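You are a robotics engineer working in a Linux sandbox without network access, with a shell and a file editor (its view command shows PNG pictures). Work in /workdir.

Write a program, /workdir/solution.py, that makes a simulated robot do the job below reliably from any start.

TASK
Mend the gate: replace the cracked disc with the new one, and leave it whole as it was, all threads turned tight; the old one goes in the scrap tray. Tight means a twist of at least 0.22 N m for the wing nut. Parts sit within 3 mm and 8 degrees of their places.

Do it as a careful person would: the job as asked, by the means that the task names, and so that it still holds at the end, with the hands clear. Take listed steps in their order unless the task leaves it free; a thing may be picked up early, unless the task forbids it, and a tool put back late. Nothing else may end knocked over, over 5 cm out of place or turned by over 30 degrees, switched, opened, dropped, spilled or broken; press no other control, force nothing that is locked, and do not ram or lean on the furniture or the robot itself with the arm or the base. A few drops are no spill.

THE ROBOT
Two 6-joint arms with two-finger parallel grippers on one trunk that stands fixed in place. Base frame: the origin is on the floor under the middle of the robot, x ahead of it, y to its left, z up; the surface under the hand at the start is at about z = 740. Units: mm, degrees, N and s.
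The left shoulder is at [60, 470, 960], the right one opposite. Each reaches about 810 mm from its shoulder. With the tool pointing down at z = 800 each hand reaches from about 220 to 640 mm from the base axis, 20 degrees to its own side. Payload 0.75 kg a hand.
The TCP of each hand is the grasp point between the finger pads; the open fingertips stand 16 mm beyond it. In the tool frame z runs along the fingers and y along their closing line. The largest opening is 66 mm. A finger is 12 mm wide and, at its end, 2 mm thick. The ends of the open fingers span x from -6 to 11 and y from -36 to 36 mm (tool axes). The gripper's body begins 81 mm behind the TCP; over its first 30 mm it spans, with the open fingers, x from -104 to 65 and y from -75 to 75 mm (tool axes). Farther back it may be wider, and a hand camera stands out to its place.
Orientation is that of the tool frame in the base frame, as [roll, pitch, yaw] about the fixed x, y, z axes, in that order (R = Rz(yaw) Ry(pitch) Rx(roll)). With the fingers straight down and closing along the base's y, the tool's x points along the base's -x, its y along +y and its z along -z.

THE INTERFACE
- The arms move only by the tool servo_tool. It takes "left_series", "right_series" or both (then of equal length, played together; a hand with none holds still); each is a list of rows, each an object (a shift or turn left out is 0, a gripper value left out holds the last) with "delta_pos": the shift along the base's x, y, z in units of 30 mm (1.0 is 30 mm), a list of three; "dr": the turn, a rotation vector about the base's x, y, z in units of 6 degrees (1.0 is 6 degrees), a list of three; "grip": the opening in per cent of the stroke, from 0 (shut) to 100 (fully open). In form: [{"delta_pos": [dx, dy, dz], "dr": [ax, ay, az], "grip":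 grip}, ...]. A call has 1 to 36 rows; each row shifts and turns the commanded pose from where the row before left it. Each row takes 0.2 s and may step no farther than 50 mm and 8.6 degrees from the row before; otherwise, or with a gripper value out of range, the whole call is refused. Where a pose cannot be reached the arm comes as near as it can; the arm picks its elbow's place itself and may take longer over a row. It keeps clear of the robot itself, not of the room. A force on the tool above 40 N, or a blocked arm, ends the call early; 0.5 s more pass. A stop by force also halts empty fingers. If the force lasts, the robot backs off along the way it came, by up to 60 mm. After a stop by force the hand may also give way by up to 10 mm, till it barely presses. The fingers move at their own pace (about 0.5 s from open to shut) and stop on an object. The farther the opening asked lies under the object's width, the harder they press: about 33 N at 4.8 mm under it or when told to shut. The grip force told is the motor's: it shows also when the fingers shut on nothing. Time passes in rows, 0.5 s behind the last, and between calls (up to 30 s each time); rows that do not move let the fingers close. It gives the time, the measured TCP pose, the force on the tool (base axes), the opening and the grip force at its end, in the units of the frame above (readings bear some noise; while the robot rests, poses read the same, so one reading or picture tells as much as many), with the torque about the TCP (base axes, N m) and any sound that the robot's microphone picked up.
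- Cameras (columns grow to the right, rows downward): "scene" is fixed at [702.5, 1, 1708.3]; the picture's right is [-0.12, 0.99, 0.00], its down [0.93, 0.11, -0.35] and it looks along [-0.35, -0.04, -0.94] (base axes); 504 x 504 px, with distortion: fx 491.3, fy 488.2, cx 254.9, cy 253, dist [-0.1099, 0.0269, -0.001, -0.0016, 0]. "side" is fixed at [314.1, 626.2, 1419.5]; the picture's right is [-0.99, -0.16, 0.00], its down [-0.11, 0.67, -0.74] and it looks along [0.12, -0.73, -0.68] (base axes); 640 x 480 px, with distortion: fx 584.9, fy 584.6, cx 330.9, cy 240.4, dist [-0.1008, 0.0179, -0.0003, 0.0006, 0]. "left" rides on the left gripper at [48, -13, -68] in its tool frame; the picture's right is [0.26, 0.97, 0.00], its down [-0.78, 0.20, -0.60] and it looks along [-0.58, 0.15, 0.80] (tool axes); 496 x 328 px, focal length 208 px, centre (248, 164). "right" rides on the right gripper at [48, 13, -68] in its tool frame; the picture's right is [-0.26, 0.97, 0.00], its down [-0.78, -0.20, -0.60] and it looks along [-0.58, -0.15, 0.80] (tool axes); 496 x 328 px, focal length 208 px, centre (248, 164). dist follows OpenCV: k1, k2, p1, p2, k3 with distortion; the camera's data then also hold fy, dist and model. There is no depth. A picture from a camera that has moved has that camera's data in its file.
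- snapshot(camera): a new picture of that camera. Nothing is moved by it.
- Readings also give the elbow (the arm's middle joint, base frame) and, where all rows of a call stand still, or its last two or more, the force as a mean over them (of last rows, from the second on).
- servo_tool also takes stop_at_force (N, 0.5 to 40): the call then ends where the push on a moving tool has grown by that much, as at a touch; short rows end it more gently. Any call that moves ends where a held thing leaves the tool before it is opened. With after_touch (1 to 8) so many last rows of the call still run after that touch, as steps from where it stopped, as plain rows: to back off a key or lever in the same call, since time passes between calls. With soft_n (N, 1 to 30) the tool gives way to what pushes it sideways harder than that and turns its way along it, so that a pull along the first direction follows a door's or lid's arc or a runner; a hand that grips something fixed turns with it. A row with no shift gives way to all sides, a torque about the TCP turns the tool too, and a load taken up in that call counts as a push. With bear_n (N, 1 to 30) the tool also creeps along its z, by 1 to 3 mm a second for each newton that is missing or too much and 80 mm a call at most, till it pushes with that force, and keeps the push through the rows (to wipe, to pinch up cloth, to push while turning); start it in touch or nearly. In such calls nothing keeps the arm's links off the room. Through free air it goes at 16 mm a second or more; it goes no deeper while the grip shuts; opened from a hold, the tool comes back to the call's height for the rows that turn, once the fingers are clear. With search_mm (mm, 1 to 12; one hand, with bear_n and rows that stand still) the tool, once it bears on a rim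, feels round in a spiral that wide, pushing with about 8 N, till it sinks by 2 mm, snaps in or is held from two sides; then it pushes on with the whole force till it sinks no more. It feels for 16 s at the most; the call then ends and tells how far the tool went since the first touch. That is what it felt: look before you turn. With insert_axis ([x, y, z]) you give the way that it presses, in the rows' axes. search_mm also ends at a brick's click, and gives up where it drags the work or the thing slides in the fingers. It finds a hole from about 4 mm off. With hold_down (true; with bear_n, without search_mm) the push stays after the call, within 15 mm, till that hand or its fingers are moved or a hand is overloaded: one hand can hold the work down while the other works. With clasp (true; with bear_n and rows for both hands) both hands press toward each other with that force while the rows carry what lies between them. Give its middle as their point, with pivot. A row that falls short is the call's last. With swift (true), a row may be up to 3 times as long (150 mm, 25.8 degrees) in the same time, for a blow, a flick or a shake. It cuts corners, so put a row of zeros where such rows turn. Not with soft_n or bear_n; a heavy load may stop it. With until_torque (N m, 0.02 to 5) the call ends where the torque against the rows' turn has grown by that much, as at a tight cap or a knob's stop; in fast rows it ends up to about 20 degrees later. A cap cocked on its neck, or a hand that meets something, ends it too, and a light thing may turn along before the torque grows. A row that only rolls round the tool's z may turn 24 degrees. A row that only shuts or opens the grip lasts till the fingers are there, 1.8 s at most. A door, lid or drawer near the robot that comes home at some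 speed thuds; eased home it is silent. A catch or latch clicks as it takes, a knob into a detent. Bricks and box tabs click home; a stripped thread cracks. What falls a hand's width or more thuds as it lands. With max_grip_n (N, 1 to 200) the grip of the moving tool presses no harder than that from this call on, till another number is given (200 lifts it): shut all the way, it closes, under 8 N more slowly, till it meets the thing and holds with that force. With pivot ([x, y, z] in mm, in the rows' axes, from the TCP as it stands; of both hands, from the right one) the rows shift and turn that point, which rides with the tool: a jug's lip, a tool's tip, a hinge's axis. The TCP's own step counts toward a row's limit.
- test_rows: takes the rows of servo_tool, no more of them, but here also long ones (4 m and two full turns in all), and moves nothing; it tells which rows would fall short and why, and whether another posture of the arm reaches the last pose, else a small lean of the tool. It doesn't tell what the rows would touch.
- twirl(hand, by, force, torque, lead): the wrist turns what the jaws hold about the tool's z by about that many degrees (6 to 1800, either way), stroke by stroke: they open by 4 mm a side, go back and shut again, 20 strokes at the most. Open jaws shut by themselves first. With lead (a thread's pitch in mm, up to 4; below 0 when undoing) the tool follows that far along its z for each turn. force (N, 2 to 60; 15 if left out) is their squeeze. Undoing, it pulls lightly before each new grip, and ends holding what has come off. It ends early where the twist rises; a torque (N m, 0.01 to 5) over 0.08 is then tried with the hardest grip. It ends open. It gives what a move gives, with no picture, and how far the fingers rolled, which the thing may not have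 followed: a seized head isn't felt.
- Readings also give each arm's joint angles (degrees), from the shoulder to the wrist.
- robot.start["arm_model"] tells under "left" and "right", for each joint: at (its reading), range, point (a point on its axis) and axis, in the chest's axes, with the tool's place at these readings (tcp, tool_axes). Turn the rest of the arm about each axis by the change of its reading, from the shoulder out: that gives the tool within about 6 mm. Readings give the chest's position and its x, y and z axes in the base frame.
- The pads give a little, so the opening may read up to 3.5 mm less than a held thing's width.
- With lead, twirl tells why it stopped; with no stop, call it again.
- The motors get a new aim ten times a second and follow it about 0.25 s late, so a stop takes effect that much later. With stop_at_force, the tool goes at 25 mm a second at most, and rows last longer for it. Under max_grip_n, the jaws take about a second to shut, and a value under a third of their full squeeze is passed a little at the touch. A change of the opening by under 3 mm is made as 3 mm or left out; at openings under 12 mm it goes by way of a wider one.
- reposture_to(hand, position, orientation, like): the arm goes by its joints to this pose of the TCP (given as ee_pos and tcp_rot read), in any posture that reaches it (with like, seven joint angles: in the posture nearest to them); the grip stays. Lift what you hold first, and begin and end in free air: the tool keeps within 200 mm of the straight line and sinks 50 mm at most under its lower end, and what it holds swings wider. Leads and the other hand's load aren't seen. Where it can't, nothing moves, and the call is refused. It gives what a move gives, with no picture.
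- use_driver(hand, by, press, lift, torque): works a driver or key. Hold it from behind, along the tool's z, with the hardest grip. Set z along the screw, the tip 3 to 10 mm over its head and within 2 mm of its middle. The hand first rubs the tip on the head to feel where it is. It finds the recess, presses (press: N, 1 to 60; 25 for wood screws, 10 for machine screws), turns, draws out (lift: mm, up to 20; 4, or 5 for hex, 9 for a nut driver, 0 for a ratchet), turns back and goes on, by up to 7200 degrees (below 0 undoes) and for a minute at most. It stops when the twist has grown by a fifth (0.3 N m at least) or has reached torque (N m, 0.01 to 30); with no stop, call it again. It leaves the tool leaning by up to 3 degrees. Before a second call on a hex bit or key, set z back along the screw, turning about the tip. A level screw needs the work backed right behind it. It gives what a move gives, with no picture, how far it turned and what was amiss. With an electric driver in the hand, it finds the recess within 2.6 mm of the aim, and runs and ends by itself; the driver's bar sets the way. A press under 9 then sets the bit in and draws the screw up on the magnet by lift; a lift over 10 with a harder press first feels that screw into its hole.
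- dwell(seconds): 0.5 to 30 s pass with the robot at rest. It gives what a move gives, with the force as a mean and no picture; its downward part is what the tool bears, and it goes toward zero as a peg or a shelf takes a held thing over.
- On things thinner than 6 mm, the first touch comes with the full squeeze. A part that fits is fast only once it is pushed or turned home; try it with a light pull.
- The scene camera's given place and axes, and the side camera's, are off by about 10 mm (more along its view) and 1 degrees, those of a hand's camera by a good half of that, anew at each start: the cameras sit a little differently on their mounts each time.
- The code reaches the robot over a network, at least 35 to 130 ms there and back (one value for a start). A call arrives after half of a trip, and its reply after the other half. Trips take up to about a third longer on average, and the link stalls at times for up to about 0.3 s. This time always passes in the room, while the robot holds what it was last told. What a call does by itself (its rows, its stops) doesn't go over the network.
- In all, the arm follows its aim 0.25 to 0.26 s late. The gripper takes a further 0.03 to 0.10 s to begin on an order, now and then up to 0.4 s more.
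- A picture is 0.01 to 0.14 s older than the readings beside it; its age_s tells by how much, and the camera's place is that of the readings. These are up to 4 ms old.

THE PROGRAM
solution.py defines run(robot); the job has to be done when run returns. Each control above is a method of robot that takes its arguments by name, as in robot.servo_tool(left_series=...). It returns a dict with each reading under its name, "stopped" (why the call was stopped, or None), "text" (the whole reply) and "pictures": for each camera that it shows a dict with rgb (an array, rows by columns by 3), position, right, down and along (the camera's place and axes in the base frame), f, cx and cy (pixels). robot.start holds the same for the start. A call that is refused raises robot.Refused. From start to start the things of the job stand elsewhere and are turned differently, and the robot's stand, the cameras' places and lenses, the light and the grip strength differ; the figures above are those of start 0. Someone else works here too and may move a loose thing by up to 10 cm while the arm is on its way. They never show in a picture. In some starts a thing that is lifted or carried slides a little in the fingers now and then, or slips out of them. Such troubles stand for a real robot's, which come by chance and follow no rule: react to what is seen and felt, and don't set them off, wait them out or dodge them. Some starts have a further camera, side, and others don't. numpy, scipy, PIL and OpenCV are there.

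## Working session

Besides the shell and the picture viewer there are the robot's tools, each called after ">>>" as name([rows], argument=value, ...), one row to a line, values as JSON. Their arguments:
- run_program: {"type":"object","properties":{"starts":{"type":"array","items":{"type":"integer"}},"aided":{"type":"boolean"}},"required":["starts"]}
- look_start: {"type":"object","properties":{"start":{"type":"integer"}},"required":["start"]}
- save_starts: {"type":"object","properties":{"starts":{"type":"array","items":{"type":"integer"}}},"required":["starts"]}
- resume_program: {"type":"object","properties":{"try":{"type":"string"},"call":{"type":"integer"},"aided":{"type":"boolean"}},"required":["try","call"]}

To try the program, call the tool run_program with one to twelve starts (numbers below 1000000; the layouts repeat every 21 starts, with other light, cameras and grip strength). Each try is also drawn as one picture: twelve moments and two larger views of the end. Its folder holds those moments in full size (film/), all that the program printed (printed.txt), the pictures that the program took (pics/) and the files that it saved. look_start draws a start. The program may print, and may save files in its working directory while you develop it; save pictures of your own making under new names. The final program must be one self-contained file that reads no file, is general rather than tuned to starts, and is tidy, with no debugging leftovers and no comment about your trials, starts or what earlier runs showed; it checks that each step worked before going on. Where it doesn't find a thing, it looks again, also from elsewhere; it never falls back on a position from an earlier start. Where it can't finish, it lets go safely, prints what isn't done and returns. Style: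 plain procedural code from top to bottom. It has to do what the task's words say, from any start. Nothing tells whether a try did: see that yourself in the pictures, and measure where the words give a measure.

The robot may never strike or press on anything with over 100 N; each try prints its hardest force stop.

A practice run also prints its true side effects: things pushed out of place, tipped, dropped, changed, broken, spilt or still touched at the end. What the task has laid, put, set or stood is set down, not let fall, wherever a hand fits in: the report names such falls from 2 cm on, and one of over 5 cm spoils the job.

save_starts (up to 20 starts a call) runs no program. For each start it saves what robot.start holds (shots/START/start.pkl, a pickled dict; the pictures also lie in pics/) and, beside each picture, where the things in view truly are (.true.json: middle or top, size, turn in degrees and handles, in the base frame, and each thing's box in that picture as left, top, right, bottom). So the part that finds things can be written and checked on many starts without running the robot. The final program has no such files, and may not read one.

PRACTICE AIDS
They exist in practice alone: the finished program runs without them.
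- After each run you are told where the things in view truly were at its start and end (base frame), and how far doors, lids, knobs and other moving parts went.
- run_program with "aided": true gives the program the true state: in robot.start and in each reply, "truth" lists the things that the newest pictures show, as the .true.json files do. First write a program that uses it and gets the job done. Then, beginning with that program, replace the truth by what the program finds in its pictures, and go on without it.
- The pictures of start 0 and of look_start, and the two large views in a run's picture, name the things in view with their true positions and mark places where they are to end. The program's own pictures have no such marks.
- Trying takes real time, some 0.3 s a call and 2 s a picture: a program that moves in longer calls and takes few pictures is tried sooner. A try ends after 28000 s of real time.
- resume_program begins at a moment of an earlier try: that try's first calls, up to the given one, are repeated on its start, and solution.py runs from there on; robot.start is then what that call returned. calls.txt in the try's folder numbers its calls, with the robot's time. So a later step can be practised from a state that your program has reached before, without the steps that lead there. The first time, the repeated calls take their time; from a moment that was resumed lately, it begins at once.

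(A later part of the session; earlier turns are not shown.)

View /workdir/w/m.png

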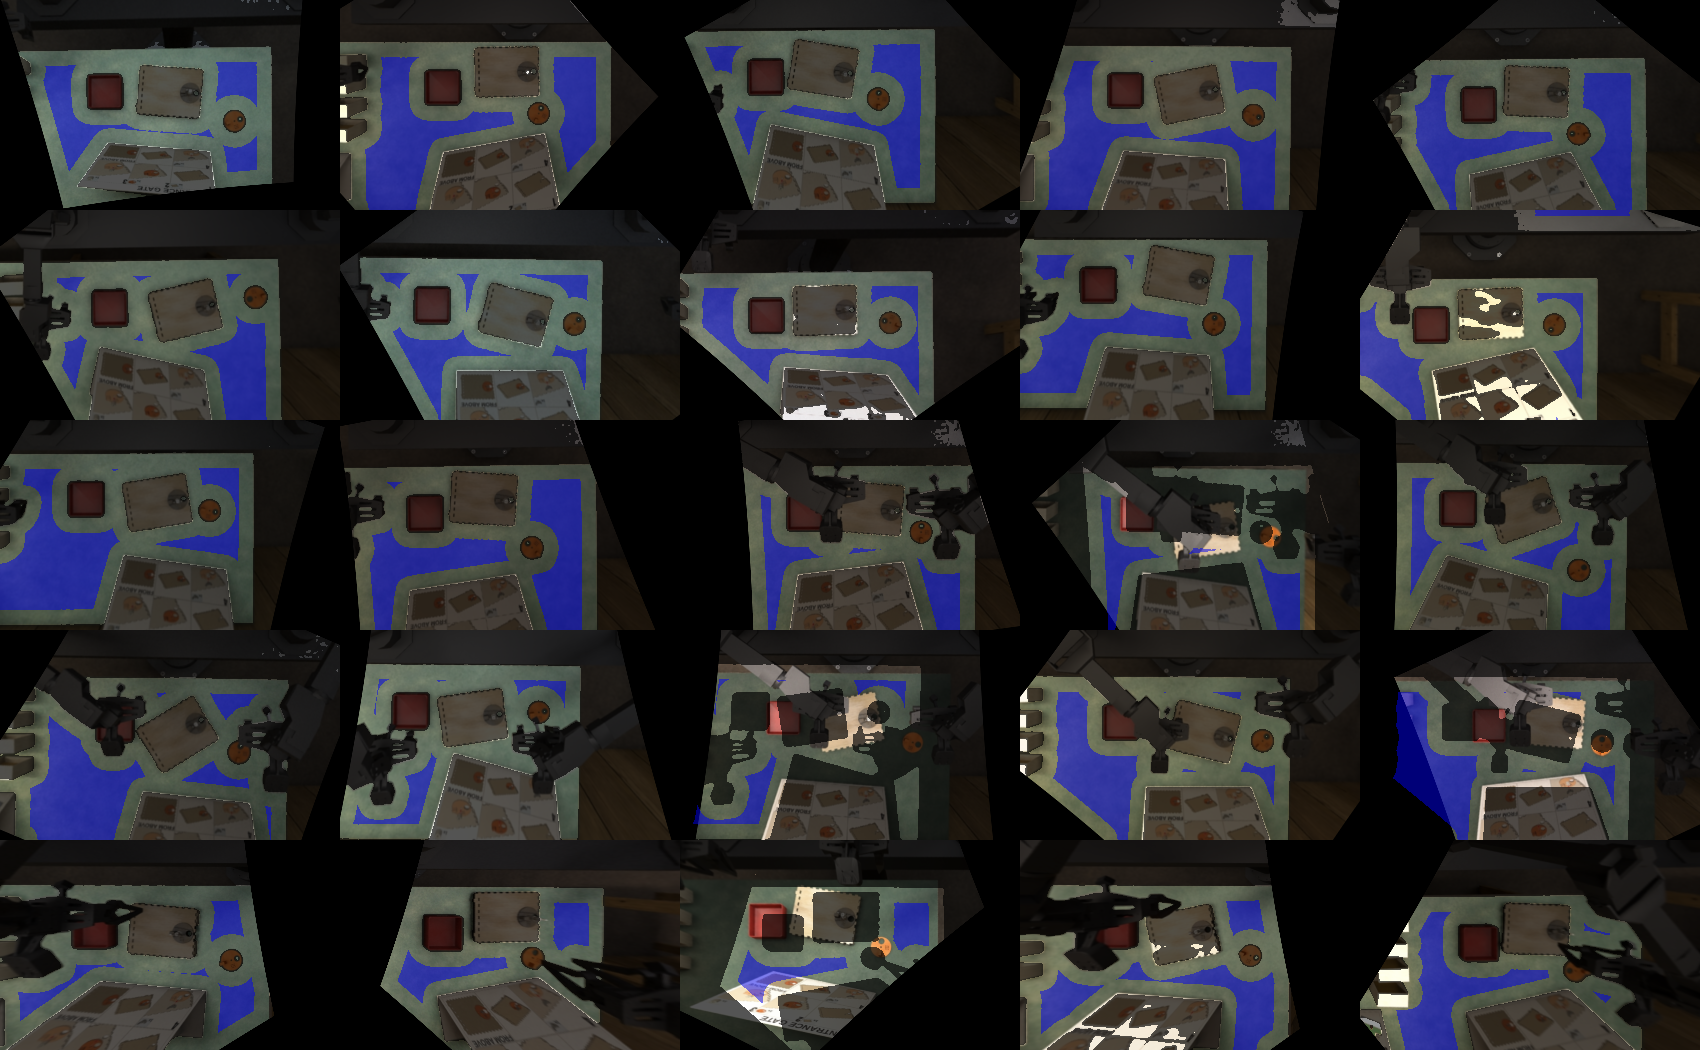

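```bash
cd /workdir && ls -la . src w | head -80 && cat mk.sh && cat src/10_base.py
```

```text
.:
total 72
drwxr-xr-x  8 agent agent  4096 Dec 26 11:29 .
drwxr-xr-x 22 root  root   4096 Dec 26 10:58 ..
-rwxr-xr-x  1 agent agent    83 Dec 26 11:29 mk.sh
drwxr-xr-x  2 agent agent  4096 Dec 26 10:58 pics
drwxr-xr-x 39 agent agent  4096 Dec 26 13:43 runs
drwxr-xr-x 42 agent agent  4096 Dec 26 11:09 shots
-rw-r--r--  1 agent agent 36672 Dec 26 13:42 solution.py
drwxr-xr-x  2 agent agent  4096 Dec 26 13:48 src
drwxr-xr-x  3 agent agent  4096 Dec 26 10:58 start0
drwxr-xr-x  2 agent agent  4096 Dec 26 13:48 w

src:
total 104
drwxr-xr-x 2 agent agent  4096 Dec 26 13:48 .
drwxr-xr-x 8 agent agent  4096 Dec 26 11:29 ..
-rw-r--r-- 1 agent agent 12310 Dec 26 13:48 10_base.py
-rw-r--r-- 1 agent agent 10035 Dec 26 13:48 20_vision.py
-rw-r--r-- 1 agent agent  5344 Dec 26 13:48 30_parts.py
-rw-r--r-- 1 agent agent  3547 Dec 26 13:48 35_survey.py
-rw-r--r-- 1 agent agent  4739 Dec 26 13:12 40_steps.py
-rw-r--r-- 1 agent agent   746 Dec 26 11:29 x1.py
-rw-r--r-- 1 agent agent  1992 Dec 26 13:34 x10.py
-rw-r--r-- 1 agent agent   835 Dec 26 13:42 x11.py
-rw-r--r-- 1 agent agent  1013 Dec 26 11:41 x2.py
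-rw-r--r-- 1 agent agent  1224 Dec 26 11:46 x3.py
-rw-r--r-- 1 agent agent  1315 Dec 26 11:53 x4.py
-rw-r--r-- 1 agent agent  2193 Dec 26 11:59 x5.py
-rw-r--r-- 1 agent agent   781 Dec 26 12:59 x6.py
-rw-r--r-- 1 agent agent  1318 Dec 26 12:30 x7.py
-rw-r--r-- 1 agent agent  2965 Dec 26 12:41 x8.py
-rw-r--r-- 1 agent agent  2169 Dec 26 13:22 x9.py
-rw-r--r-- 1 agent agent  3561 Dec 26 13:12 x_common.py

w:
total 266252
drwxr-xr-x 2 agent agent      4096 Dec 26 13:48 .
drwxr-xr-x 8 agent agent      4096 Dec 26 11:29 ..
-rw-r--r-- 1 agent agent       633 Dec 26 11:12 a1.py
-rw-r--r-- 1 agent agent       366 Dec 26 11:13 a2.py
-rw-r--r-- 1 agent agent       826 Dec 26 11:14 a3.py
-rw-r--r-- 1 agent agent      1052 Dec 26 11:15 a4.py
-rw-r--r-- 1 agent agent       955 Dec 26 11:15 a5.py
-rw-r--r-- 1 agent agent      1928 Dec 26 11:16 a6.py
-rw-r--r-- 1 agent agent       695 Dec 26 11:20 a7.py
-rw-r--r-- 1 agent agent      1581 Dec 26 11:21 a8.py
-rw-r--r-- 1 agent agent       602 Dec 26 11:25 b1.py
-rw-r--r-- 1 agent agent       306 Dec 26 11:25 b2.py
-rw-r--r-- 1 agent agent       867 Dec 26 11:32 b3.py
-rw-r--r-- 1 agent agent       194 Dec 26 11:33 b4.py
-rw-r--r-- 1 agent agent       414 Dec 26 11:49 b5.py
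-rw-r--r-- 1 agent agent       747 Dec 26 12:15 c1.py
-rw-r--r-- 1 agent agent       721 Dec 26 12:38 c2.py
-rw-r--r-- 1 agent agent       299 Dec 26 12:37 c3.py
-rw-r--r-- 1 agent agent       878 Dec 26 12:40 c4.py
-rw-r--r-- 1 agent agent       663 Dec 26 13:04 d1.py
-rw-r--r-- 1 agent agent       406 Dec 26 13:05 d2.py
-rw-r--r-- 1 agent agent      2338 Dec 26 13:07 d3.py
-rw-r--r-- 1 agent agent      1071 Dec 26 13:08 d4.py
-rw-r--r-- 1 agent agent       938 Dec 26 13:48 e1.py
-rw-r--r-- 1 agent agent      2337 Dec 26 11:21 fing.py
-rw-r--r-- 1 agent agent      3377 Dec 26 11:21 fing2.py
-rw-r--r-- 1 agent agent       776 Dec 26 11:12 kin.py
-rw-r--r-- 1 agent agent       568 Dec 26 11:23 l2.py
-rw-r--r-- 1 agent agent       441 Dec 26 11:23 l3.py
-rw-r--r-- 1 agent agent       585 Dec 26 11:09 list.py
-rw-r--r-- 1 agent agent   1655498 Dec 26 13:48 m.png
-rw-r--r-- 1 agent agent   1521452 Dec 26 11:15 m2.png
-rw-r--r-- 1 agent agent     15057 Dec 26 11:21 mounts.pkl
-rwxr-xr-x 1 agent agent       101 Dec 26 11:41 p.sh
-rw-r--r-- 1 agent agent      1085 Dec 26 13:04 pv.py
-rw-r--r-- 1 agent agent   5407002 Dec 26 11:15 res3.pkl
-rw-r--r-- 1 agent agent  59296842 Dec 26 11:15 res4.pkl
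-rw-r--r-- 1 agent agent       705 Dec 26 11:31 shots.py
-rw-r--r-- 1 agent agent       789 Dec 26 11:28 t1.py
-rw-r--r-- 1 agent agent       701 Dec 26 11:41 t2.py
-rw-r--r-- 1 agent agent 102289237 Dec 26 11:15 views.pkl
-rw-r--r-- 1 agent agent 102289237 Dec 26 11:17 views2.pkl
-rw-r--r-- 1 agent agent      8718 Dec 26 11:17 vis.py
#!/bin/bash
cd /workdir; cat src/[0-9]*.py src/x_common.py src/$1.py > solution.py
"""Replace the cracked entrance disc on the hive panel. Lengths are in mm, angles in degrees."""
from types import SimpleNamespace

import cv2
import numpy as np
from scipy.spatial.transform import Rotation

HANDS = ("left", "right")
JOINTS = [0, 1, 3, 4, 5, 6]
SAG = np.array([0.0, -1.46, -0.35, 0.0, 0.0, 0.0])  # of each joint, the shoulder's at 500 mm reach
PLAY = np.array([0.12, 1.2, 0.48, 0.13, 0.24, 0.15])  # half the dead band, likewise
STIFFNESS = np.array([1.5, 3.0, 2.5, 0.3, 0.6, 0.3])  # N m per degree
TABLE_Z = 740.0
PANEL_RISE = 17.0
STUD_TOP = 29.0  # above the panel
TIP = np.array([0.0, 0.0, 16.0])  # the end of the fingers, in the tool's frame
WRIST = np.array([0.0, 0.0, -200.0])
FINGER = np.array([(-1.4, -0.2, 16), (6.1, -0.2, 16), (8.3, 2, 16), (17, 20.5, -27), (17, 150, -27),
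                   (-40, 150, -60), (-29, 4, -60), (-12, -0.2, -14)])  # a shut finger's outline for the camera
S = SimpleNamespace()


class Trouble(Exception):
    """A step that could not be done."""


# ---------------------------------------------------------------- frames

def frame(rotation=np.eye(3), place=(0, 0, 0)):
    pose = np.eye(4)
    pose[:3, :3], pose[:3, 3] = rotation, place
    return pose


def frames(rotations, places):
    poses = np.tile(np.eye(4), (len(places), 1, 1))
    poses[:, :3, :3], poses[:, :3, 3] = rotations, places
    return poses


def rot(vector):
    return Rotation.from_rotvec(vector, degrees=True).as_matrix()


def flat(x, y, z, yaw=0.0):
    return frame(rot([0, 0, yaw]), (x, y, z))


def inv(pose):
    return np.linalg.inv(pose)


def carry(pose, points):
    return np.asarray(points, float) @ pose[:3, :3].T + pose[:3, 3]


def raised(pose, height):
    return flat(0, 0, height) @ pose


def heading(pose):
    return np.degrees(np.arctan2(pose[1, 0], pose[0, 0]))


def wrap(angle, period=360.0):
    return (angle + period / 2) % period - period / 2


def offset(start, goal):
    """The shift and the turn that lead from one pose to another."""
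    turn = Rotation.from_matrix(goal[:3, :3] @ start[:3, :3].T).as_rotvec(degrees=True)
    return np.r_[goal[:3, 3] - start[:3, 3], turn]


def nudge(step):
    return frame(rot(step[3:6]), step[:3])


def upright(x, y, z, yaw):
    """The tool pointing down, its camera side towards the heading yaw."""
    return flat(x, y, z, yaw) @ frame(rot([180, 0, 0]))


# ---------------------------------------------------------------- arm model

def forward(arm, angles):
    """Tool pose and Jacobian (per degree) at these joint angles."""
    pose, axes, points = arm.chest, [], []
    for axis, point, turn, angle in zip(arm.axes, arm.points, arm.axes * (angles - arm.at)[:, None], angles):
        axes.append(pose[:3, :3] @ axis)
        points.append(carry(pose, point))
        spin = cv2.Rodrigues(np.radians(turn))[0]
        pose = pose @ frame(spin, point - spin @ point)
    pose = pose @ arm.tool
    return pose, np.vstack([np.radians(np.cross(axes, pose[:3, 3] - points)).T, np.transpose(axes)])


def solve(arm, pose, angles):
    """Joint angles near the given ones that put the tool at the pose, or as near as they can."""
    for _ in range(40):
        here, jacobian = forward(arm, angles)
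        miss = offset(here, pose)
        if np.abs(miss).max() < 0.003:
            break
        step = np.linalg.solve(jacobian.T @ jacobian + 0.003 * np.eye(6), jacobian.T @ miss)
        angles = angles + step * min(1, 25 / np.abs(step).max())
        angles[2] = max(angles[2], 3.0)
    return angles


def solve_fine(arm, pose, angles, point, kept=(1,)):
    """As solve, but with some joints kept still, and minding one point of the tool more than its tilt."""
    weights = np.array([1, 1, 0.02 if 2 in kept else 1, 0.15, 0.15, 0.15])
    for _ in range(5):
        here, jacobian = forward(arm, angles)
        jacobian[:3] += np.cross(np.radians(jacobian[3:].T), here[:3, :3] @ point).T
        jacobian[:, kept] = 0
        miss = np.r_[carry(pose, point) - carry(here, point), offset(here, pose)[3:]]
        angles = angles + np.linalg.lstsq(jacobian * weights[:, None], miss * weights, rcond=1e-6)[0]
    return angles


def posture(arm, pose):
    """The elbow-up joint angles for a true tool pose."""
    angles = arm.at.copy()
    angles[5] += wrap(heading(pose) - heading(arm.tool)) * arm.side
    angles = solve(arm, pose, angles)
    angles[5] = wrap(angles[5])
    return angles


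def stretch(arm, pose):
    """Distance from the shoulder to the wrist at this tool pose."""
    return np.linalg.norm(carry(pose, WRIST) - arm.shoulder)


def read_pose(reply, hand):
    turn = Rotation.from_euler("xyz", reply[hand + "_tcp_rot"], degrees=True).as_matrix()
    return frame(turn, reply[hand + "_ee_pos"])


def make_arm(hand, start):
    model = start["arm_model"][hand]
    axes = np.array(model["axis"], float)[JOINTS]
    arm = SimpleNamespace(
        hand=hand,
        side=1 if hand == "left" else -1,
        chest=frame(place=start["chest position"]),
        axes=axes / np.linalg.norm(axes, axis=1)[:, None],
        points=np.array(model["point"], float)[JOINTS],
        at=np.array(model["at"], float)[JOINTS],
        tool=frame(Rotation.from_matrix(np.transpose(model["tool_axes"])).as_matrix(), model["tcp"]),
        gap=start[hand + "_finger_gap"],
        part=None,
    )
    down = arm.axes[5] * np.sign(arm.axes[5] @ arm.tool[:3, 2])
    arm.tool[:3, :3] = rot(np.degrees(np.cross(arm.tool[:3, 2], down))) @ arm.tool[:3, :3]
    arm.tool[:3, 3] = arm.points[5] + down * (down @ (arm.tool[:3, 3] - arm.points[5]))
    arm.shoulder = carry(arm.chest, arm.points[1])
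    arm.angles = solve(arm, read_pose(start, hand), arm.at)
    arm.aim = arm.angles.copy()
    arm.span = slice(0, 6) if hand == "left" else slice(6, 12)
    return arm


def bend(arm):
    """By how much the joints truly stand off their readings."""
    return S.state[arm.span]


def joints(arm):
    return arm.angles + bend(arm)


def tool(arm):
    return forward(arm, joints(arm))[0]


def panel():
    """The panel's frame: at the foot of the stud, x towards the row of slots."""
    return flat(S.state[12], S.state[13], TABLE_Z + PANEL_RISE, S.state[14])


# ---------------------------------------------------------------- motion

def note(reply):
    """Take in the readings of a reply."""
    S.reply = reply
    for arm in S.arms:
        arm.angles = solve(arm, read_pose(reply, arm.hand), np.array(reply[arm.hand + "_joint angles"])[JOINTS])
        arm.gap = reply[arm.hand + "_finger_gap"]
    return reply


def send(arm, rows, **options):
    """Play rows; gives why they were stopped, if they were."""
    for first in range(0, len(rows), 36):
        reply = note(S.robot.servo_tool(**{arm.hand + "_series": rows[first:first + 36]}, **options))
        if reply["stopped"]:
            arm.aim = aim_for(arm, joints(arm), 0)
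            return reply["stopped"]
    return None


def rows_to(arm, aim):
    """Rows that take the commanded pose to these joint angles."""
    row = offset(forward(arm, arm.aim)[0], forward(arm, aim)[0])
    parts = int(max(np.linalg.norm(row[:3]) / 48, np.linalg.norm(row[3:]) / 8.4)) + 1
    arm.aim = aim
    return [{"delta_pos": list(row[:3] / 30 / parts), "dr": list(row[3:] / 6 / parts)} for _ in range(parts)]


def aim_for(arm, angles, lead):
    """The aim that holds a true posture; lead, -1 to 1 for each joint, is its place in the dead band."""
    load = np.ones(6)
    load[1] = np.hypot(*(carry(forward(arm, angles)[0], WRIST) - arm.shoulder)[:2]) / 500
    return angles - bend(arm) + (SAG + lead * PLAY) * load


def lead_now(arm):
    middle = aim_for(arm, joints(arm), 0)
    return (arm.aim - middle) / (aim_for(arm, joints(arm), 1) - middle)


def drive(arm, postures, gap=None, insist=1.0, **options):
    """Run through true postures, leading each joint by its dead band, or by more if it has stuck."""
    rows, last, lead = [], joints(arm), np.clip(lead_now(arm), -insist, insist)
    for angles in postures:
        push = 12 * (angles - last) / np.minimum(PLAY * 2, 0.6)
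        ahead = np.clip(lead + push, np.minimum(lead, -1), np.maximum(lead, 1))
        if not rows and abs(ahead[1] - lead[1]) > 0.7:
            rows += rows_to(arm, aim_for(arm, last, ahead))
        rows += rows_to(arm, aim_for(arm, angles, ahead))
        last, lead = angles, ahead
    if gap is not None:
        rows[0]["grip"] = gap / 0.66
    return send(arm, rows, **options)


def relax(arm):
    """Aim the shoulder at the middle of its dead band, where it does not creep."""
    lead = np.clip(lead_now(arm), -1, 1) * [1, 0, 1, 1, 1, 1]
    send(arm, rows_to(arm, aim_for(arm, joints(arm), lead)))


def swing_to(arm, goal):
    """Go by the joints to a pose in free air; this also tells the commanded pose anew."""
    aim = aim_for(arm, posture(arm, goal), 0)
    pose = forward(arm, aim)[0]
    note(S.robot.reposture_to(hand=arm.hand, position=list(pose[:3, 3]), like=list(np.insert(aim, 2, 0.0)),
                              orientation=list(Rotation.from_matrix(pose[:3, :3]).as_euler("xyz", degrees=True))))
    arm.aim = aim


def move(arm, goal, pace=30.0, **options):
    """Take the fingertips along a straight line to a true pose, pace mm a row."""
    first, final = joints(arm), posture(arm, goal)
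    start, end = carry(tool(arm), TIP), carry(goal, TIP)
    count = int(max(np.linalg.norm(end - start) / pace, np.abs(final - first)[5] / 8,
                    np.linalg.norm(offset(tool(arm), goal)[3:]) / 8)) + 1
    postures = []
    for share in np.arange(1, count + 1) / count:
        between = first + share * (final - first)
        pose = forward(arm, between)[0]
        pose[:3, 3] += start + share * (end - start) - carry(pose, TIP)
        postures.append(solve(arm, pose, between))
    return drive(arm, postures + postures[-1:], **options)


def glide(arm, goal, point=TIP, pace=4.0, level=0.0, tilt=2.0, **options):
    """Take a point of the tool along a straight line to where the goal has it.

    The stiff shoulder is spared where that leaves the tool within tilt; a height within level is let be."""
    angles, start = joints(arm), tool(arm)
    shift, turn = carry(goal, point) - carry(start, point), offset(start, goal)[3:]
    for kept in ((1, 2), (1,), ())[int(abs(shift[2]) >= level):]:
        reached = forward(arm, solve_fine(arm, goal, angles, point, kept))[0]
        if np.linalg.norm(offset(reached, goal)[3:]) < tilt:
            break
    count = int(max(np.linalg.norm(shift) / pace, np.linalg.norm(turn) / 8)) + 1
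    postures = []
    for share in np.arange(1, count + 1) / count:
        pose = frame(rot(share * turn) @ start[:3, :3])
        pose[:3, 3] = carry(start, point) + share * shift - carry(pose, point)
        angles = solve_fine(arm, pose, angles, point, kept)
        postures.append(angles)
    stopped = drive(arm, postures + postures[-1:] * (not kept), **options)
    if not kept:
        relax(arm)
    S.kept = kept
    return stopped


def settle(arm, goal, point=TIP, within=0.7, level=2.0, tries=12):
    """Glide until the point is at its place: sideways within so many mm, in height within level."""
    for attempt in range(tries):
        miss = carry(goal, point) - carry(tool(arm), point)
        ease = 1 + attempt / tries
        S.tries = attempt
        if np.hypot(*miss[:2]) < within * ease and abs(miss[2]) < level * ease:
            return True
        glide(arm, goal, point, level=level, insist=2.0 if attempt else 1.0)
    return False


def press(arm, force):
    """Aim the joints so that the tool pushes straight down with about this force."""
    extra = np.degrees(forward(arm, joints(arm))[1][2]) * -force / 1000 / STIFFNESS
    step = (aim_for(arm, joints(arm), np.clip(8 * extra / PLAY, -1, 1)) + extra - arm.aim) / 4
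    return send(arm, sum((rows_to(arm, arm.aim + step) for _ in range(4)), []))


def roll(arm, by, pace=23.0, **options):
    """Turn the hand about its own axis, anticlockwise seen from above."""
    count = int(abs(by) / pace) + 1
    axis = -forward(arm, arm.aim)[0][:3, 2]
    arm.aim = arm.aim + np.eye(6)[5] * by * arm.side
    return send(arm, [{"dr": list(axis * by / count / 6)}] * count, **options)


def grip(arm, gap, **options):
    return send(arm, [{"grip": gap / 0.66}], **options)
```

```bash
cd /workdir && cat src/20_vision.py src/30_parts.py
```

```text
# ---------------------------------------------------------------- pictures

def told_camera(picture):
    axes = np.c_[picture["right"], picture["down"], picture["along"]]
    return frame(Rotation.from_matrix(axes).as_matrix(), picture["position"])


def project(picture, pose, points):
    """Pixels of points given in a frame whose pose in the camera is known."""
    seen = carry(pose, points)
    x, y = np.moveaxis(seen[..., :2] / np.maximum(seen[..., 2:], 1.0), -1, 0)
    if picture.get("dist") is not None:
        k1, k2, p1, p2, k3 = picture["dist"]
        r2 = np.minimum(x * x + y * y, 1.5)
        gain = 1 + k1 * r2 + k2 * r2 ** 2 + k3 * r2 ** 3
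        x, y = (x * gain + 2 * p1 * x * y + p2 * (r2 + 2 * x * x),
                y * gain + p1 * (r2 + 2 * y * y) + 2 * p2 * x * y)
    return np.stack([picture["f"] * x + picture["cx"], picture.get("fy", picture["f"]) * y + picture["cy"]], -1)


def sample(image, pixels):
    pixels = pixels.astype(np.float32)
    return cv2.remap(image, pixels[..., 0], pixels[..., 1], cv2.INTER_LINEAR)


def soften(image, sigma=0.6):
    return cv2.GaussianBlur(image.astype(np.float32), (0, 0), sigma)


def clear_view(arm, picture):
    """1 where a hand's picture shows the room, 0 on the fingers and at the border."""
    hidden = np.zeros(picture["rgb"].shape[:2], np.uint8)
    finger = FINGER + [0, arm.gap / 2 + (4.0 if arm.part else 0.0), 0]
    for side in (1, -1):
        cv2.fillPoly(hidden, [np.int32(np.round(project(picture, inv(arm.mount), finger * [1, side, 1])))], 1)
    hidden[[0, -1]] = hidden[:, [0, -1]] = 1
    return 1.0 - cv2.dilate(hidden, np.ones((5, 5))).astype(np.float32)


# An outline is an array of rows: a point on an edge, then the edge's direction.
# Seen from the camera, the brighter side lies to the left of that direction.

def polygon(corners, z=0.0, spacing=3.3):
    rows = []
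    for a, b in zip(np.array(corners, float), np.roll(corners, -1, 0)):
        length = np.linalg.norm(b - a)
        count = max(1, round((length - 2) / spacing))
        for run in 1 + (length - 2) * (np.arange(count) + 0.5) / count:
            rows.append([*(a + (b - a) * run / length), z, *((b - a) / length), 0])
    return np.array(rows)


def circle(x, y, z, radius, count, sense=1):
    angles = np.arange(count) * 2 * np.pi / count
    cos, sin, one = np.cos(angles), np.sin(angles), np.ones(count)
    return np.c_[x + radius * cos, y + radius * sin, z * one, -sense * sin, sense * cos, 0 * one]


def panel_outline():
    side = [(-46, -95)]
    for middle in 81 + (2 * np.arange(10) - 9) * 254 / 21:
        side += [(middle - 6.15, -95), (middle - 6.15, -100), (middle + 6.15, -100), (middle + 6.15, -95)]
    side.append((208, -95))
    corners = list(side)
    for y in (-68, 68):
        corners += [(208, y - 6.5), (212, y - 6.5), (212, y + 6.5), (208, y + 6.5)]
    corners += [(x, -y) for x, y in side[::-1]]
    for y in np.arange(3, -4, -1) * 380 / 15:
        corners += [(-46, y + 6.28), (-41, y + 6.28), (-41, y - 6.28), (-46, y - 6.28)]
    slots = [polygon([(190.6, y - 6.3), (190.6, y + 6.3), (195.4, y + 6.3), (195.4, y - 6.3)])
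             for y in range(-72, 73, 24)]
    return np.vstack([polygon(corners)] + slots)


def finger_outline(gap):
    rows = []
    for side in (-1, 1):
        mirror, out = np.array([1, side, 1]), np.array([0, gap / 2, 0])
        for point, way, runs, sense in (((8.26, 2.03, 16), (0.202, 0.43, -1), np.linspace(2, 26, 16), -1),
                                        ((6.1, -0.14, 16), (-1, 0, 0), np.linspace(1.5, 6, 6), 1),
                                        ((-1.41, -0.16, 16), (-0.364, 0.1, -1), np.linspace(3, 40, 16), 1)):
            way = np.array(way) * mirror
            rows += [np.r_[(point + out) * mirror + run * way, -sense * side * way] for run in runs]
    return np.array(rows)


def edge_normals(picture, pose, outline):
    """Pixels of an outline and the unit normals there, pointing to the brighter side."""
    pixels = project(picture, pose, outline[:, :3])
    along = project(picture, pose, outline[:, :3] + 0.05 * outline[:, 3:]) - pixels
    normals = np.c_[along[:, 1], -along[:, 0]]
    return pixels, normals / (np.linalg.norm(normals, axis=1)[:, None] + 1e-12)


def hunt_edges(picture, image, clear, pose, outline, shift, turn, steep):
    """Search widely about a guessed pose for the one where the outline lies on the picture's edges."""
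    random = np.random.default_rng(0)
    best = pose[None]
    for blur, scale, count in ((5, 1, 5000), (3, 0.4, 3000), (2, 0.15, 2000), (1.2, 0.06, 1500)):
        smooth = soften(image, blur) * blur / 8
        slope = np.dstack([cv2.Sobel(smooth, -1, 1, 0) * clear, cv2.Sobel(smooth, -1, 0, 1) * clear])
        steps = random.normal(size=(count, 6)) * scale * np.repeat([shift, turn], 3)
        steps[:len(best)] = 0
        poses = frames(rot(steps[:, 3:]), steps[:, :3]) @ best[np.arange(count) % len(best)]
        seen = outline[:, :3] @ poses[:, :3, :3].transpose(0, 2, 1) + poses[:, None, :3, 3]
        rise = (sample(slope, project(picture, np.eye(4), seen)) * edge_normals(picture, best[0], outline)[1]).sum(2)
        best = poses[np.argsort(-np.tanh(rise / steep).sum(1))[:20]]
    return best[0]


def fit_edges(picture, image, clear, pose, outline, spread, reaches=(4, 3, 2, 2, 2), least=6.0):
    """Refine a pose on the edges nearby; spread is how far each of its six parts may be off.

    Gives the pose, the number of edge points that agree and the number in view."""
    image, total = soften(image), np.zeros(7)
    prior = np.diag((0.3 / np.r_[spread, 0.5]) ** 2)
    rows = np.arange(len(outline))
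    for reach in reaches:
        pixels, normals = edge_normals(picture, pose, outline)
        runs = np.arange(-reach - 1, reach + 1.01, 0.5)
        profile = sample(image, pixels[:, None] + runs[:, None] * normals[:, None])
        rise = profile[:, 2:] - profile[:, :-2]
        peak = 1 + rise[:, 1:-1].argmax(1)
        before, top, after = (rise[rows, peak + k] for k in (-1, 0, 1))
        found = runs[peak + 1] + 0.5 * np.clip(0.5 * (before - after) / np.minimum(before - 2 * top + after, -1e-6), -1, 1)
        shown = sample(clear, pixels[None])[0] > 0.99
        good = shown & (top > least) & (top >= before) & (top >= after)
        slopes = [((project(picture, pose @ nudge(1e-3 * part), outline[:, :3]) - pixels) * normals).sum(1) / 1e-3
                  for part in np.eye(6)]
        jacobian = np.column_stack(slopes + [np.ones(len(outline))])
        found, step = found - total[6], np.zeros(7)
        for width in (1, 1, 0.25, 0.25, 0.25, 0.25):
            weights = good / (1 + ((found - jacobian @ step) / (reach * width)) ** 2) ** 2
            step = np.linalg.solve(jacobian.T * weights @ jacobian + prior, jacobian.T * weights @ found - prior @ total)
        pose, total = pose @ nudge(step), total + step
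    return pose, int((good & (np.abs(found - jacobian @ step) < 0.6)).sum()), int(shown.sum())


def find_mount(arm, picture):
    """Where the hand's camera truly sits, from the outline of the fingers in its picture."""
    side = 1 if arm.hand == "left" else -1
    right, along = np.array([0.2555 * side, 0.9668, 0]), np.array([-0.5768, 0.1526 * side, 0.8025])
    drawn = frame(Rotation.from_matrix(np.c_[right, np.cross(along, right), along]).as_matrix(),
                  (47.6, -12.6 * side, -67.9))
    grey = picture["rgb"].mean(2)
    outline, clear = finger_outline(arm.gap), np.ones(grey.shape, np.float32)
    pose = hunt_edges(picture, np.log(np.clip(grey, 15, 90)), clear, inv(drawn), outline, 4.5, 0.5, 0.33)
    pose[:3, :3] = inv(drawn)[:3, :3]
    pose = hunt_edges(picture, np.log(np.clip(grey, 15, 90)), clear, pose, outline, 1.5, 0.0, 0.33)
    pose, agreed, shown = fit_edges(picture, np.minimum(grey, 130), clear, pose, outline, [5, 5, 5, 0.4, 0.4, 0.4],
                                    (3, 2, 2, 2, 2), 4.0)
    return inv(pose), agreed


def look(arm):
    """A new picture of the hand's camera."""
    picture = dict(S.robot.snapshot(camera=arm.hand)["pictures"][arm.hand])
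    picture["clear"] = clear_view(arm, picture)
    return picture


def camera(arm):
    return tool(arm) @ arm.mount


def update_state(arm, seen):
    """Kalman step on the joints' bend and the panel's place, given the tool's pose in the panel's frame."""
    S.doubt += np.diag(np.r_[np.full(12, 0.07), 3.0, 3.0, 1.5] ** 2)
    noise = np.diag(np.array([0.1, 0.1, 0.1, 0.1, 0.1, 0.1]) ** 2)
    before, stood = S.state.copy(), panel()
    for _ in range(3):
        pose, jacobian = forward(arm, joints(arm))
        slopes = np.zeros((6, 15))
        slopes[:, arm.span] = jacobian
        slopes[:2, 12:14] = -np.eye(2)
        slopes[:, 14] = -np.r_[np.radians(np.cross([0, 0, 1], pose[:3, 3] - panel()[:3, 3])), 0, 0, 1]
        miss = offset(pose, panel() @ seen) + slopes @ (S.state - before)
        gain = S.doubt @ slopes.T @ np.linalg.inv(slopes @ S.doubt @ slopes.T + noise)
        S.state = before + gain @ miss
    S.doubt = S.doubt - gain @ slopes @ S.doubt
    for part in S.parts:
        if part.pose[2, 3] > TABLE_Z + PANEL_RISE / 2:
            part.pose = panel() @ inv(stood) @ part.pose


def sight_panel(arm, picture, wide=False):
    """Measure the panel in a hand's picture and bring the arm's and the panel's place up to date."""
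    red, clear, pose = picture["rgb"][..., 0], picture["clear"].copy(), inv(camera(arm)) @ panel()
    if arm.part:
        pixels = project(picture, inv(arm.mount) @ arm.held, arm.part.shape[:, :3])
        cv2.fillConvexPoly(clear, cv2.convexHull(np.int32(pixels)), 0)
    if wide:
        pose = hunt_edges(picture, red, clear, pose, PANEL[::2], 5.0, 2.3, 15.0)
    pose, agreed, shown = fit_edges(picture, red, clear, pose, PANEL, [10, 10, 10, 5, 5, 5])
    S.fit = agreed, shown
    if agreed < max(45, 0.6 * shown):
        return False if wide else sight_panel(arm, picture, True)
    update_state(arm, inv(arm.mount @ pose))
    return True


PANEL = panel_outline()


# ---------------------------------------------------------------- the loose parts in pictures

# A shape is an array of rows: a point on an edge, the edge's direction, the normals of the two
# faces that meet there, and 1 if the edge shows only where it is the outline of a round wall.

def tube(x, y, bottom, top, radius, count, hole=False):
    rows = []
    for angle in np.arange(count) * 360 / count:
        out, along, up = rot([0, 0, angle]).T
        place, wall = np.array([x, y, 0]) + radius * out, -out if hole else out
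        rows.append([*(place + top * up), *along, *up, *wall, 0])
        if not hole:
            rows.append([*(place + bottom * up), *along, *wall, *wall, 0])
            faces = [*rot([0, 0, 180 / count]) @ out, *rot([0, 0, -180 / count]) @ out]
            rows += [[*(place + z * up), *up, *faces, 1] for z in np.arange(bottom + 2, top - 1.5, 2)]
    return np.array(rows)


def prism(profile, thickness, spacing):
    """A plate that stands on the x axis; its profile runs anticlockwise in x and z."""
    corners, side = np.insert(np.array(profile, float), 1, 0, axis=1), np.array([0.0, 1.0, 0.0])
    ways = np.roll(corners, -1, 0) - corners
    lengths = np.linalg.norm(ways, axis=1)
    ways /= lengths[:, None]
    outs, rows = np.cross(side, ways), []
    for k, corner in enumerate(corners):
        for sense in (1, -1):
            rows += [[*(corner + run * ways[k] + sense * side * thickness / 2), *ways[k], *(sense * side), *outs[k], 0]
                     for run in np.arange(spacing, lengths[k] - spacing / 2, spacing)]
            rows += [[*(corner + sense * run * side), *side, *outs[k], *outs[k - 1], 0]
                     for run in np.arange(spacing / 2, thickness / 2, spacing)]
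    return np.array(rows)


def disc_shape():
    vents = [tube(x, y, 0, 3, 1.5, 4, True) for x in (-6, 0, 6) for y in (18, 24, 30)]
    return np.vstack([tube(0, 0, 0, 3, 41, 72), tube(0, 0, 0, 3, 3.5, 12, True), tube(-24, 0, 0, 3, 12, 36, True),
                      prism([(19, 3), (37, 3), (37, 18), (19, 18)], 11, 3)] + vents)


def spacer_shape():
    return np.vstack([tube(0, 0, 0, 16, 9, 32), tube(0, 0, 0, 16, 3.6, 16, True)])


def nut_shape():
    wing = prism([(6.8, 0.3), (14.6, 5.3), (18, 14.8), (16.3, 20), (11, 19.7), (6.6, 10.4)], 3.2, 1.5)
    wing = wing[wing[:, 0] > 7]
    return np.vstack([tube(0, 0, 0, 10.2, 7, 28), tube(0, 0, 0, 10.2, 3.25, 20, True),
                      wing, wing * ([-1, -1, 1] * 4 + [1])])


def tray_shape():
    return prism([(-65, 0), (65, 0), (65, 30), (-65, 30)], 130, 6)


def edge_field(picture):
    """How strongly and in which direction edges run at each pixel, as a vector of twice their angle."""
    if "field" not in picture:
        image = soften(16 * np.sqrt(picture["rgb"] + 4.0), 0.7)
        dx, dy = cv2.Scharr(image, -1, 1, 0) / 32, cv2.Scharr(image, -1, 0, 1) / 32
        xx, yy, xy = (dx * dx).mean(2), (dy * dy).mean(2), (dx * dy).mean(2)
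        scale = soften(xx + yy, 2) + 2 * np.median(xx + yy) + 0.5
        picture["field"] = np.dstack([(xx - yy) / scale, 2 * xy / scale])
    return picture["field"]


def edge_support(picture, field, poses, shape):
    """For each pose in the camera: the support of each of the shape's edge points, and whether it shows."""
    turns = poses[:, :3, :3].transpose(0, 2, 1)
    seen, ways = shape[:, :3] @ turns + poses[:, None, :3, 3], shape[:, 3:6] @ turns
    eyes = -(turns @ poses[:, :3, 3:])[..., 0]
    first, second = (eyes @ shape[:, k:k + 3].T > (shape[:, :3] * shape[:, k:k + 3]).sum(1) for k in (6, 9))
    pixels = project(picture, np.eye(4), seen)
    u, v = (ways[..., k] * seen[..., 2] - ways[..., 2] * seen[..., k] for k in (0, 1))
    values = sample(field, pixels)
    support = (values[..., 0] * (v * v - u * u) - values[..., 1] * 2 * u * v) / (u * u + v * v + 1e-9)
    shows = (first | second) & ~(first & second & (shape[:, 12] > 0)) & (sample(picture["clear"], pixels) > 0.5)
    return support * shows, shows


def fit_shape(picture, pose, shape, reach, pivot=np.eye(4), count=2500):
    """Find a shape near a pose in the camera; reach is how far it may be shifted and turned in the pivot's frame.

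    Gives the pose and the mean support of its edges."""
    random, reach = np.random.default_rng(0), np.array(reach, float)
    size, pixel = np.abs(shape[:, :3]).max(), pose[2, 3] / picture["f"]
    grain = np.r_[np.full(3, abs(pixel)), np.full(3, np.degrees(abs(pixel) / size))]
    steps = random.uniform(-1, 1, (2 * count, 6)) * reach
    for blur, spread, keep in ((2.5, 2.5, 120), (1.5, 1.2, 40), (0.8, 0.6, 12), (0, 0.3, 6), (0, 0.15, 3), (0, 0, 1)):
        field = soften(edge_field(picture), blur) if blur else edge_field(picture)
        poses = frames(rot(steps[:, 3:] * [1, 1, 0]) @ rot(steps[:, 3:] * [0, 0, 1]), steps[:, :3])
        poses = pose @ pivot @ poses @ inv(pivot)
        support, shows = edge_support(picture, field, poses, shape[::2] if blur > 1 else shape)
        order = np.argsort(-support.sum(1))[:keep]
        steps = steps[order][np.arange(min(count, 150 * keep)) % keep]
        steps[keep:] += random.normal(size=steps[keep:].shape) * np.minimum(spread * grain, reach / 2)
        steps = np.clip(steps, -reach, reach)
    return poses[order[0]], support[order[0]].sum() / max(shows[order[0]].sum(), len(shape) / 3)
```

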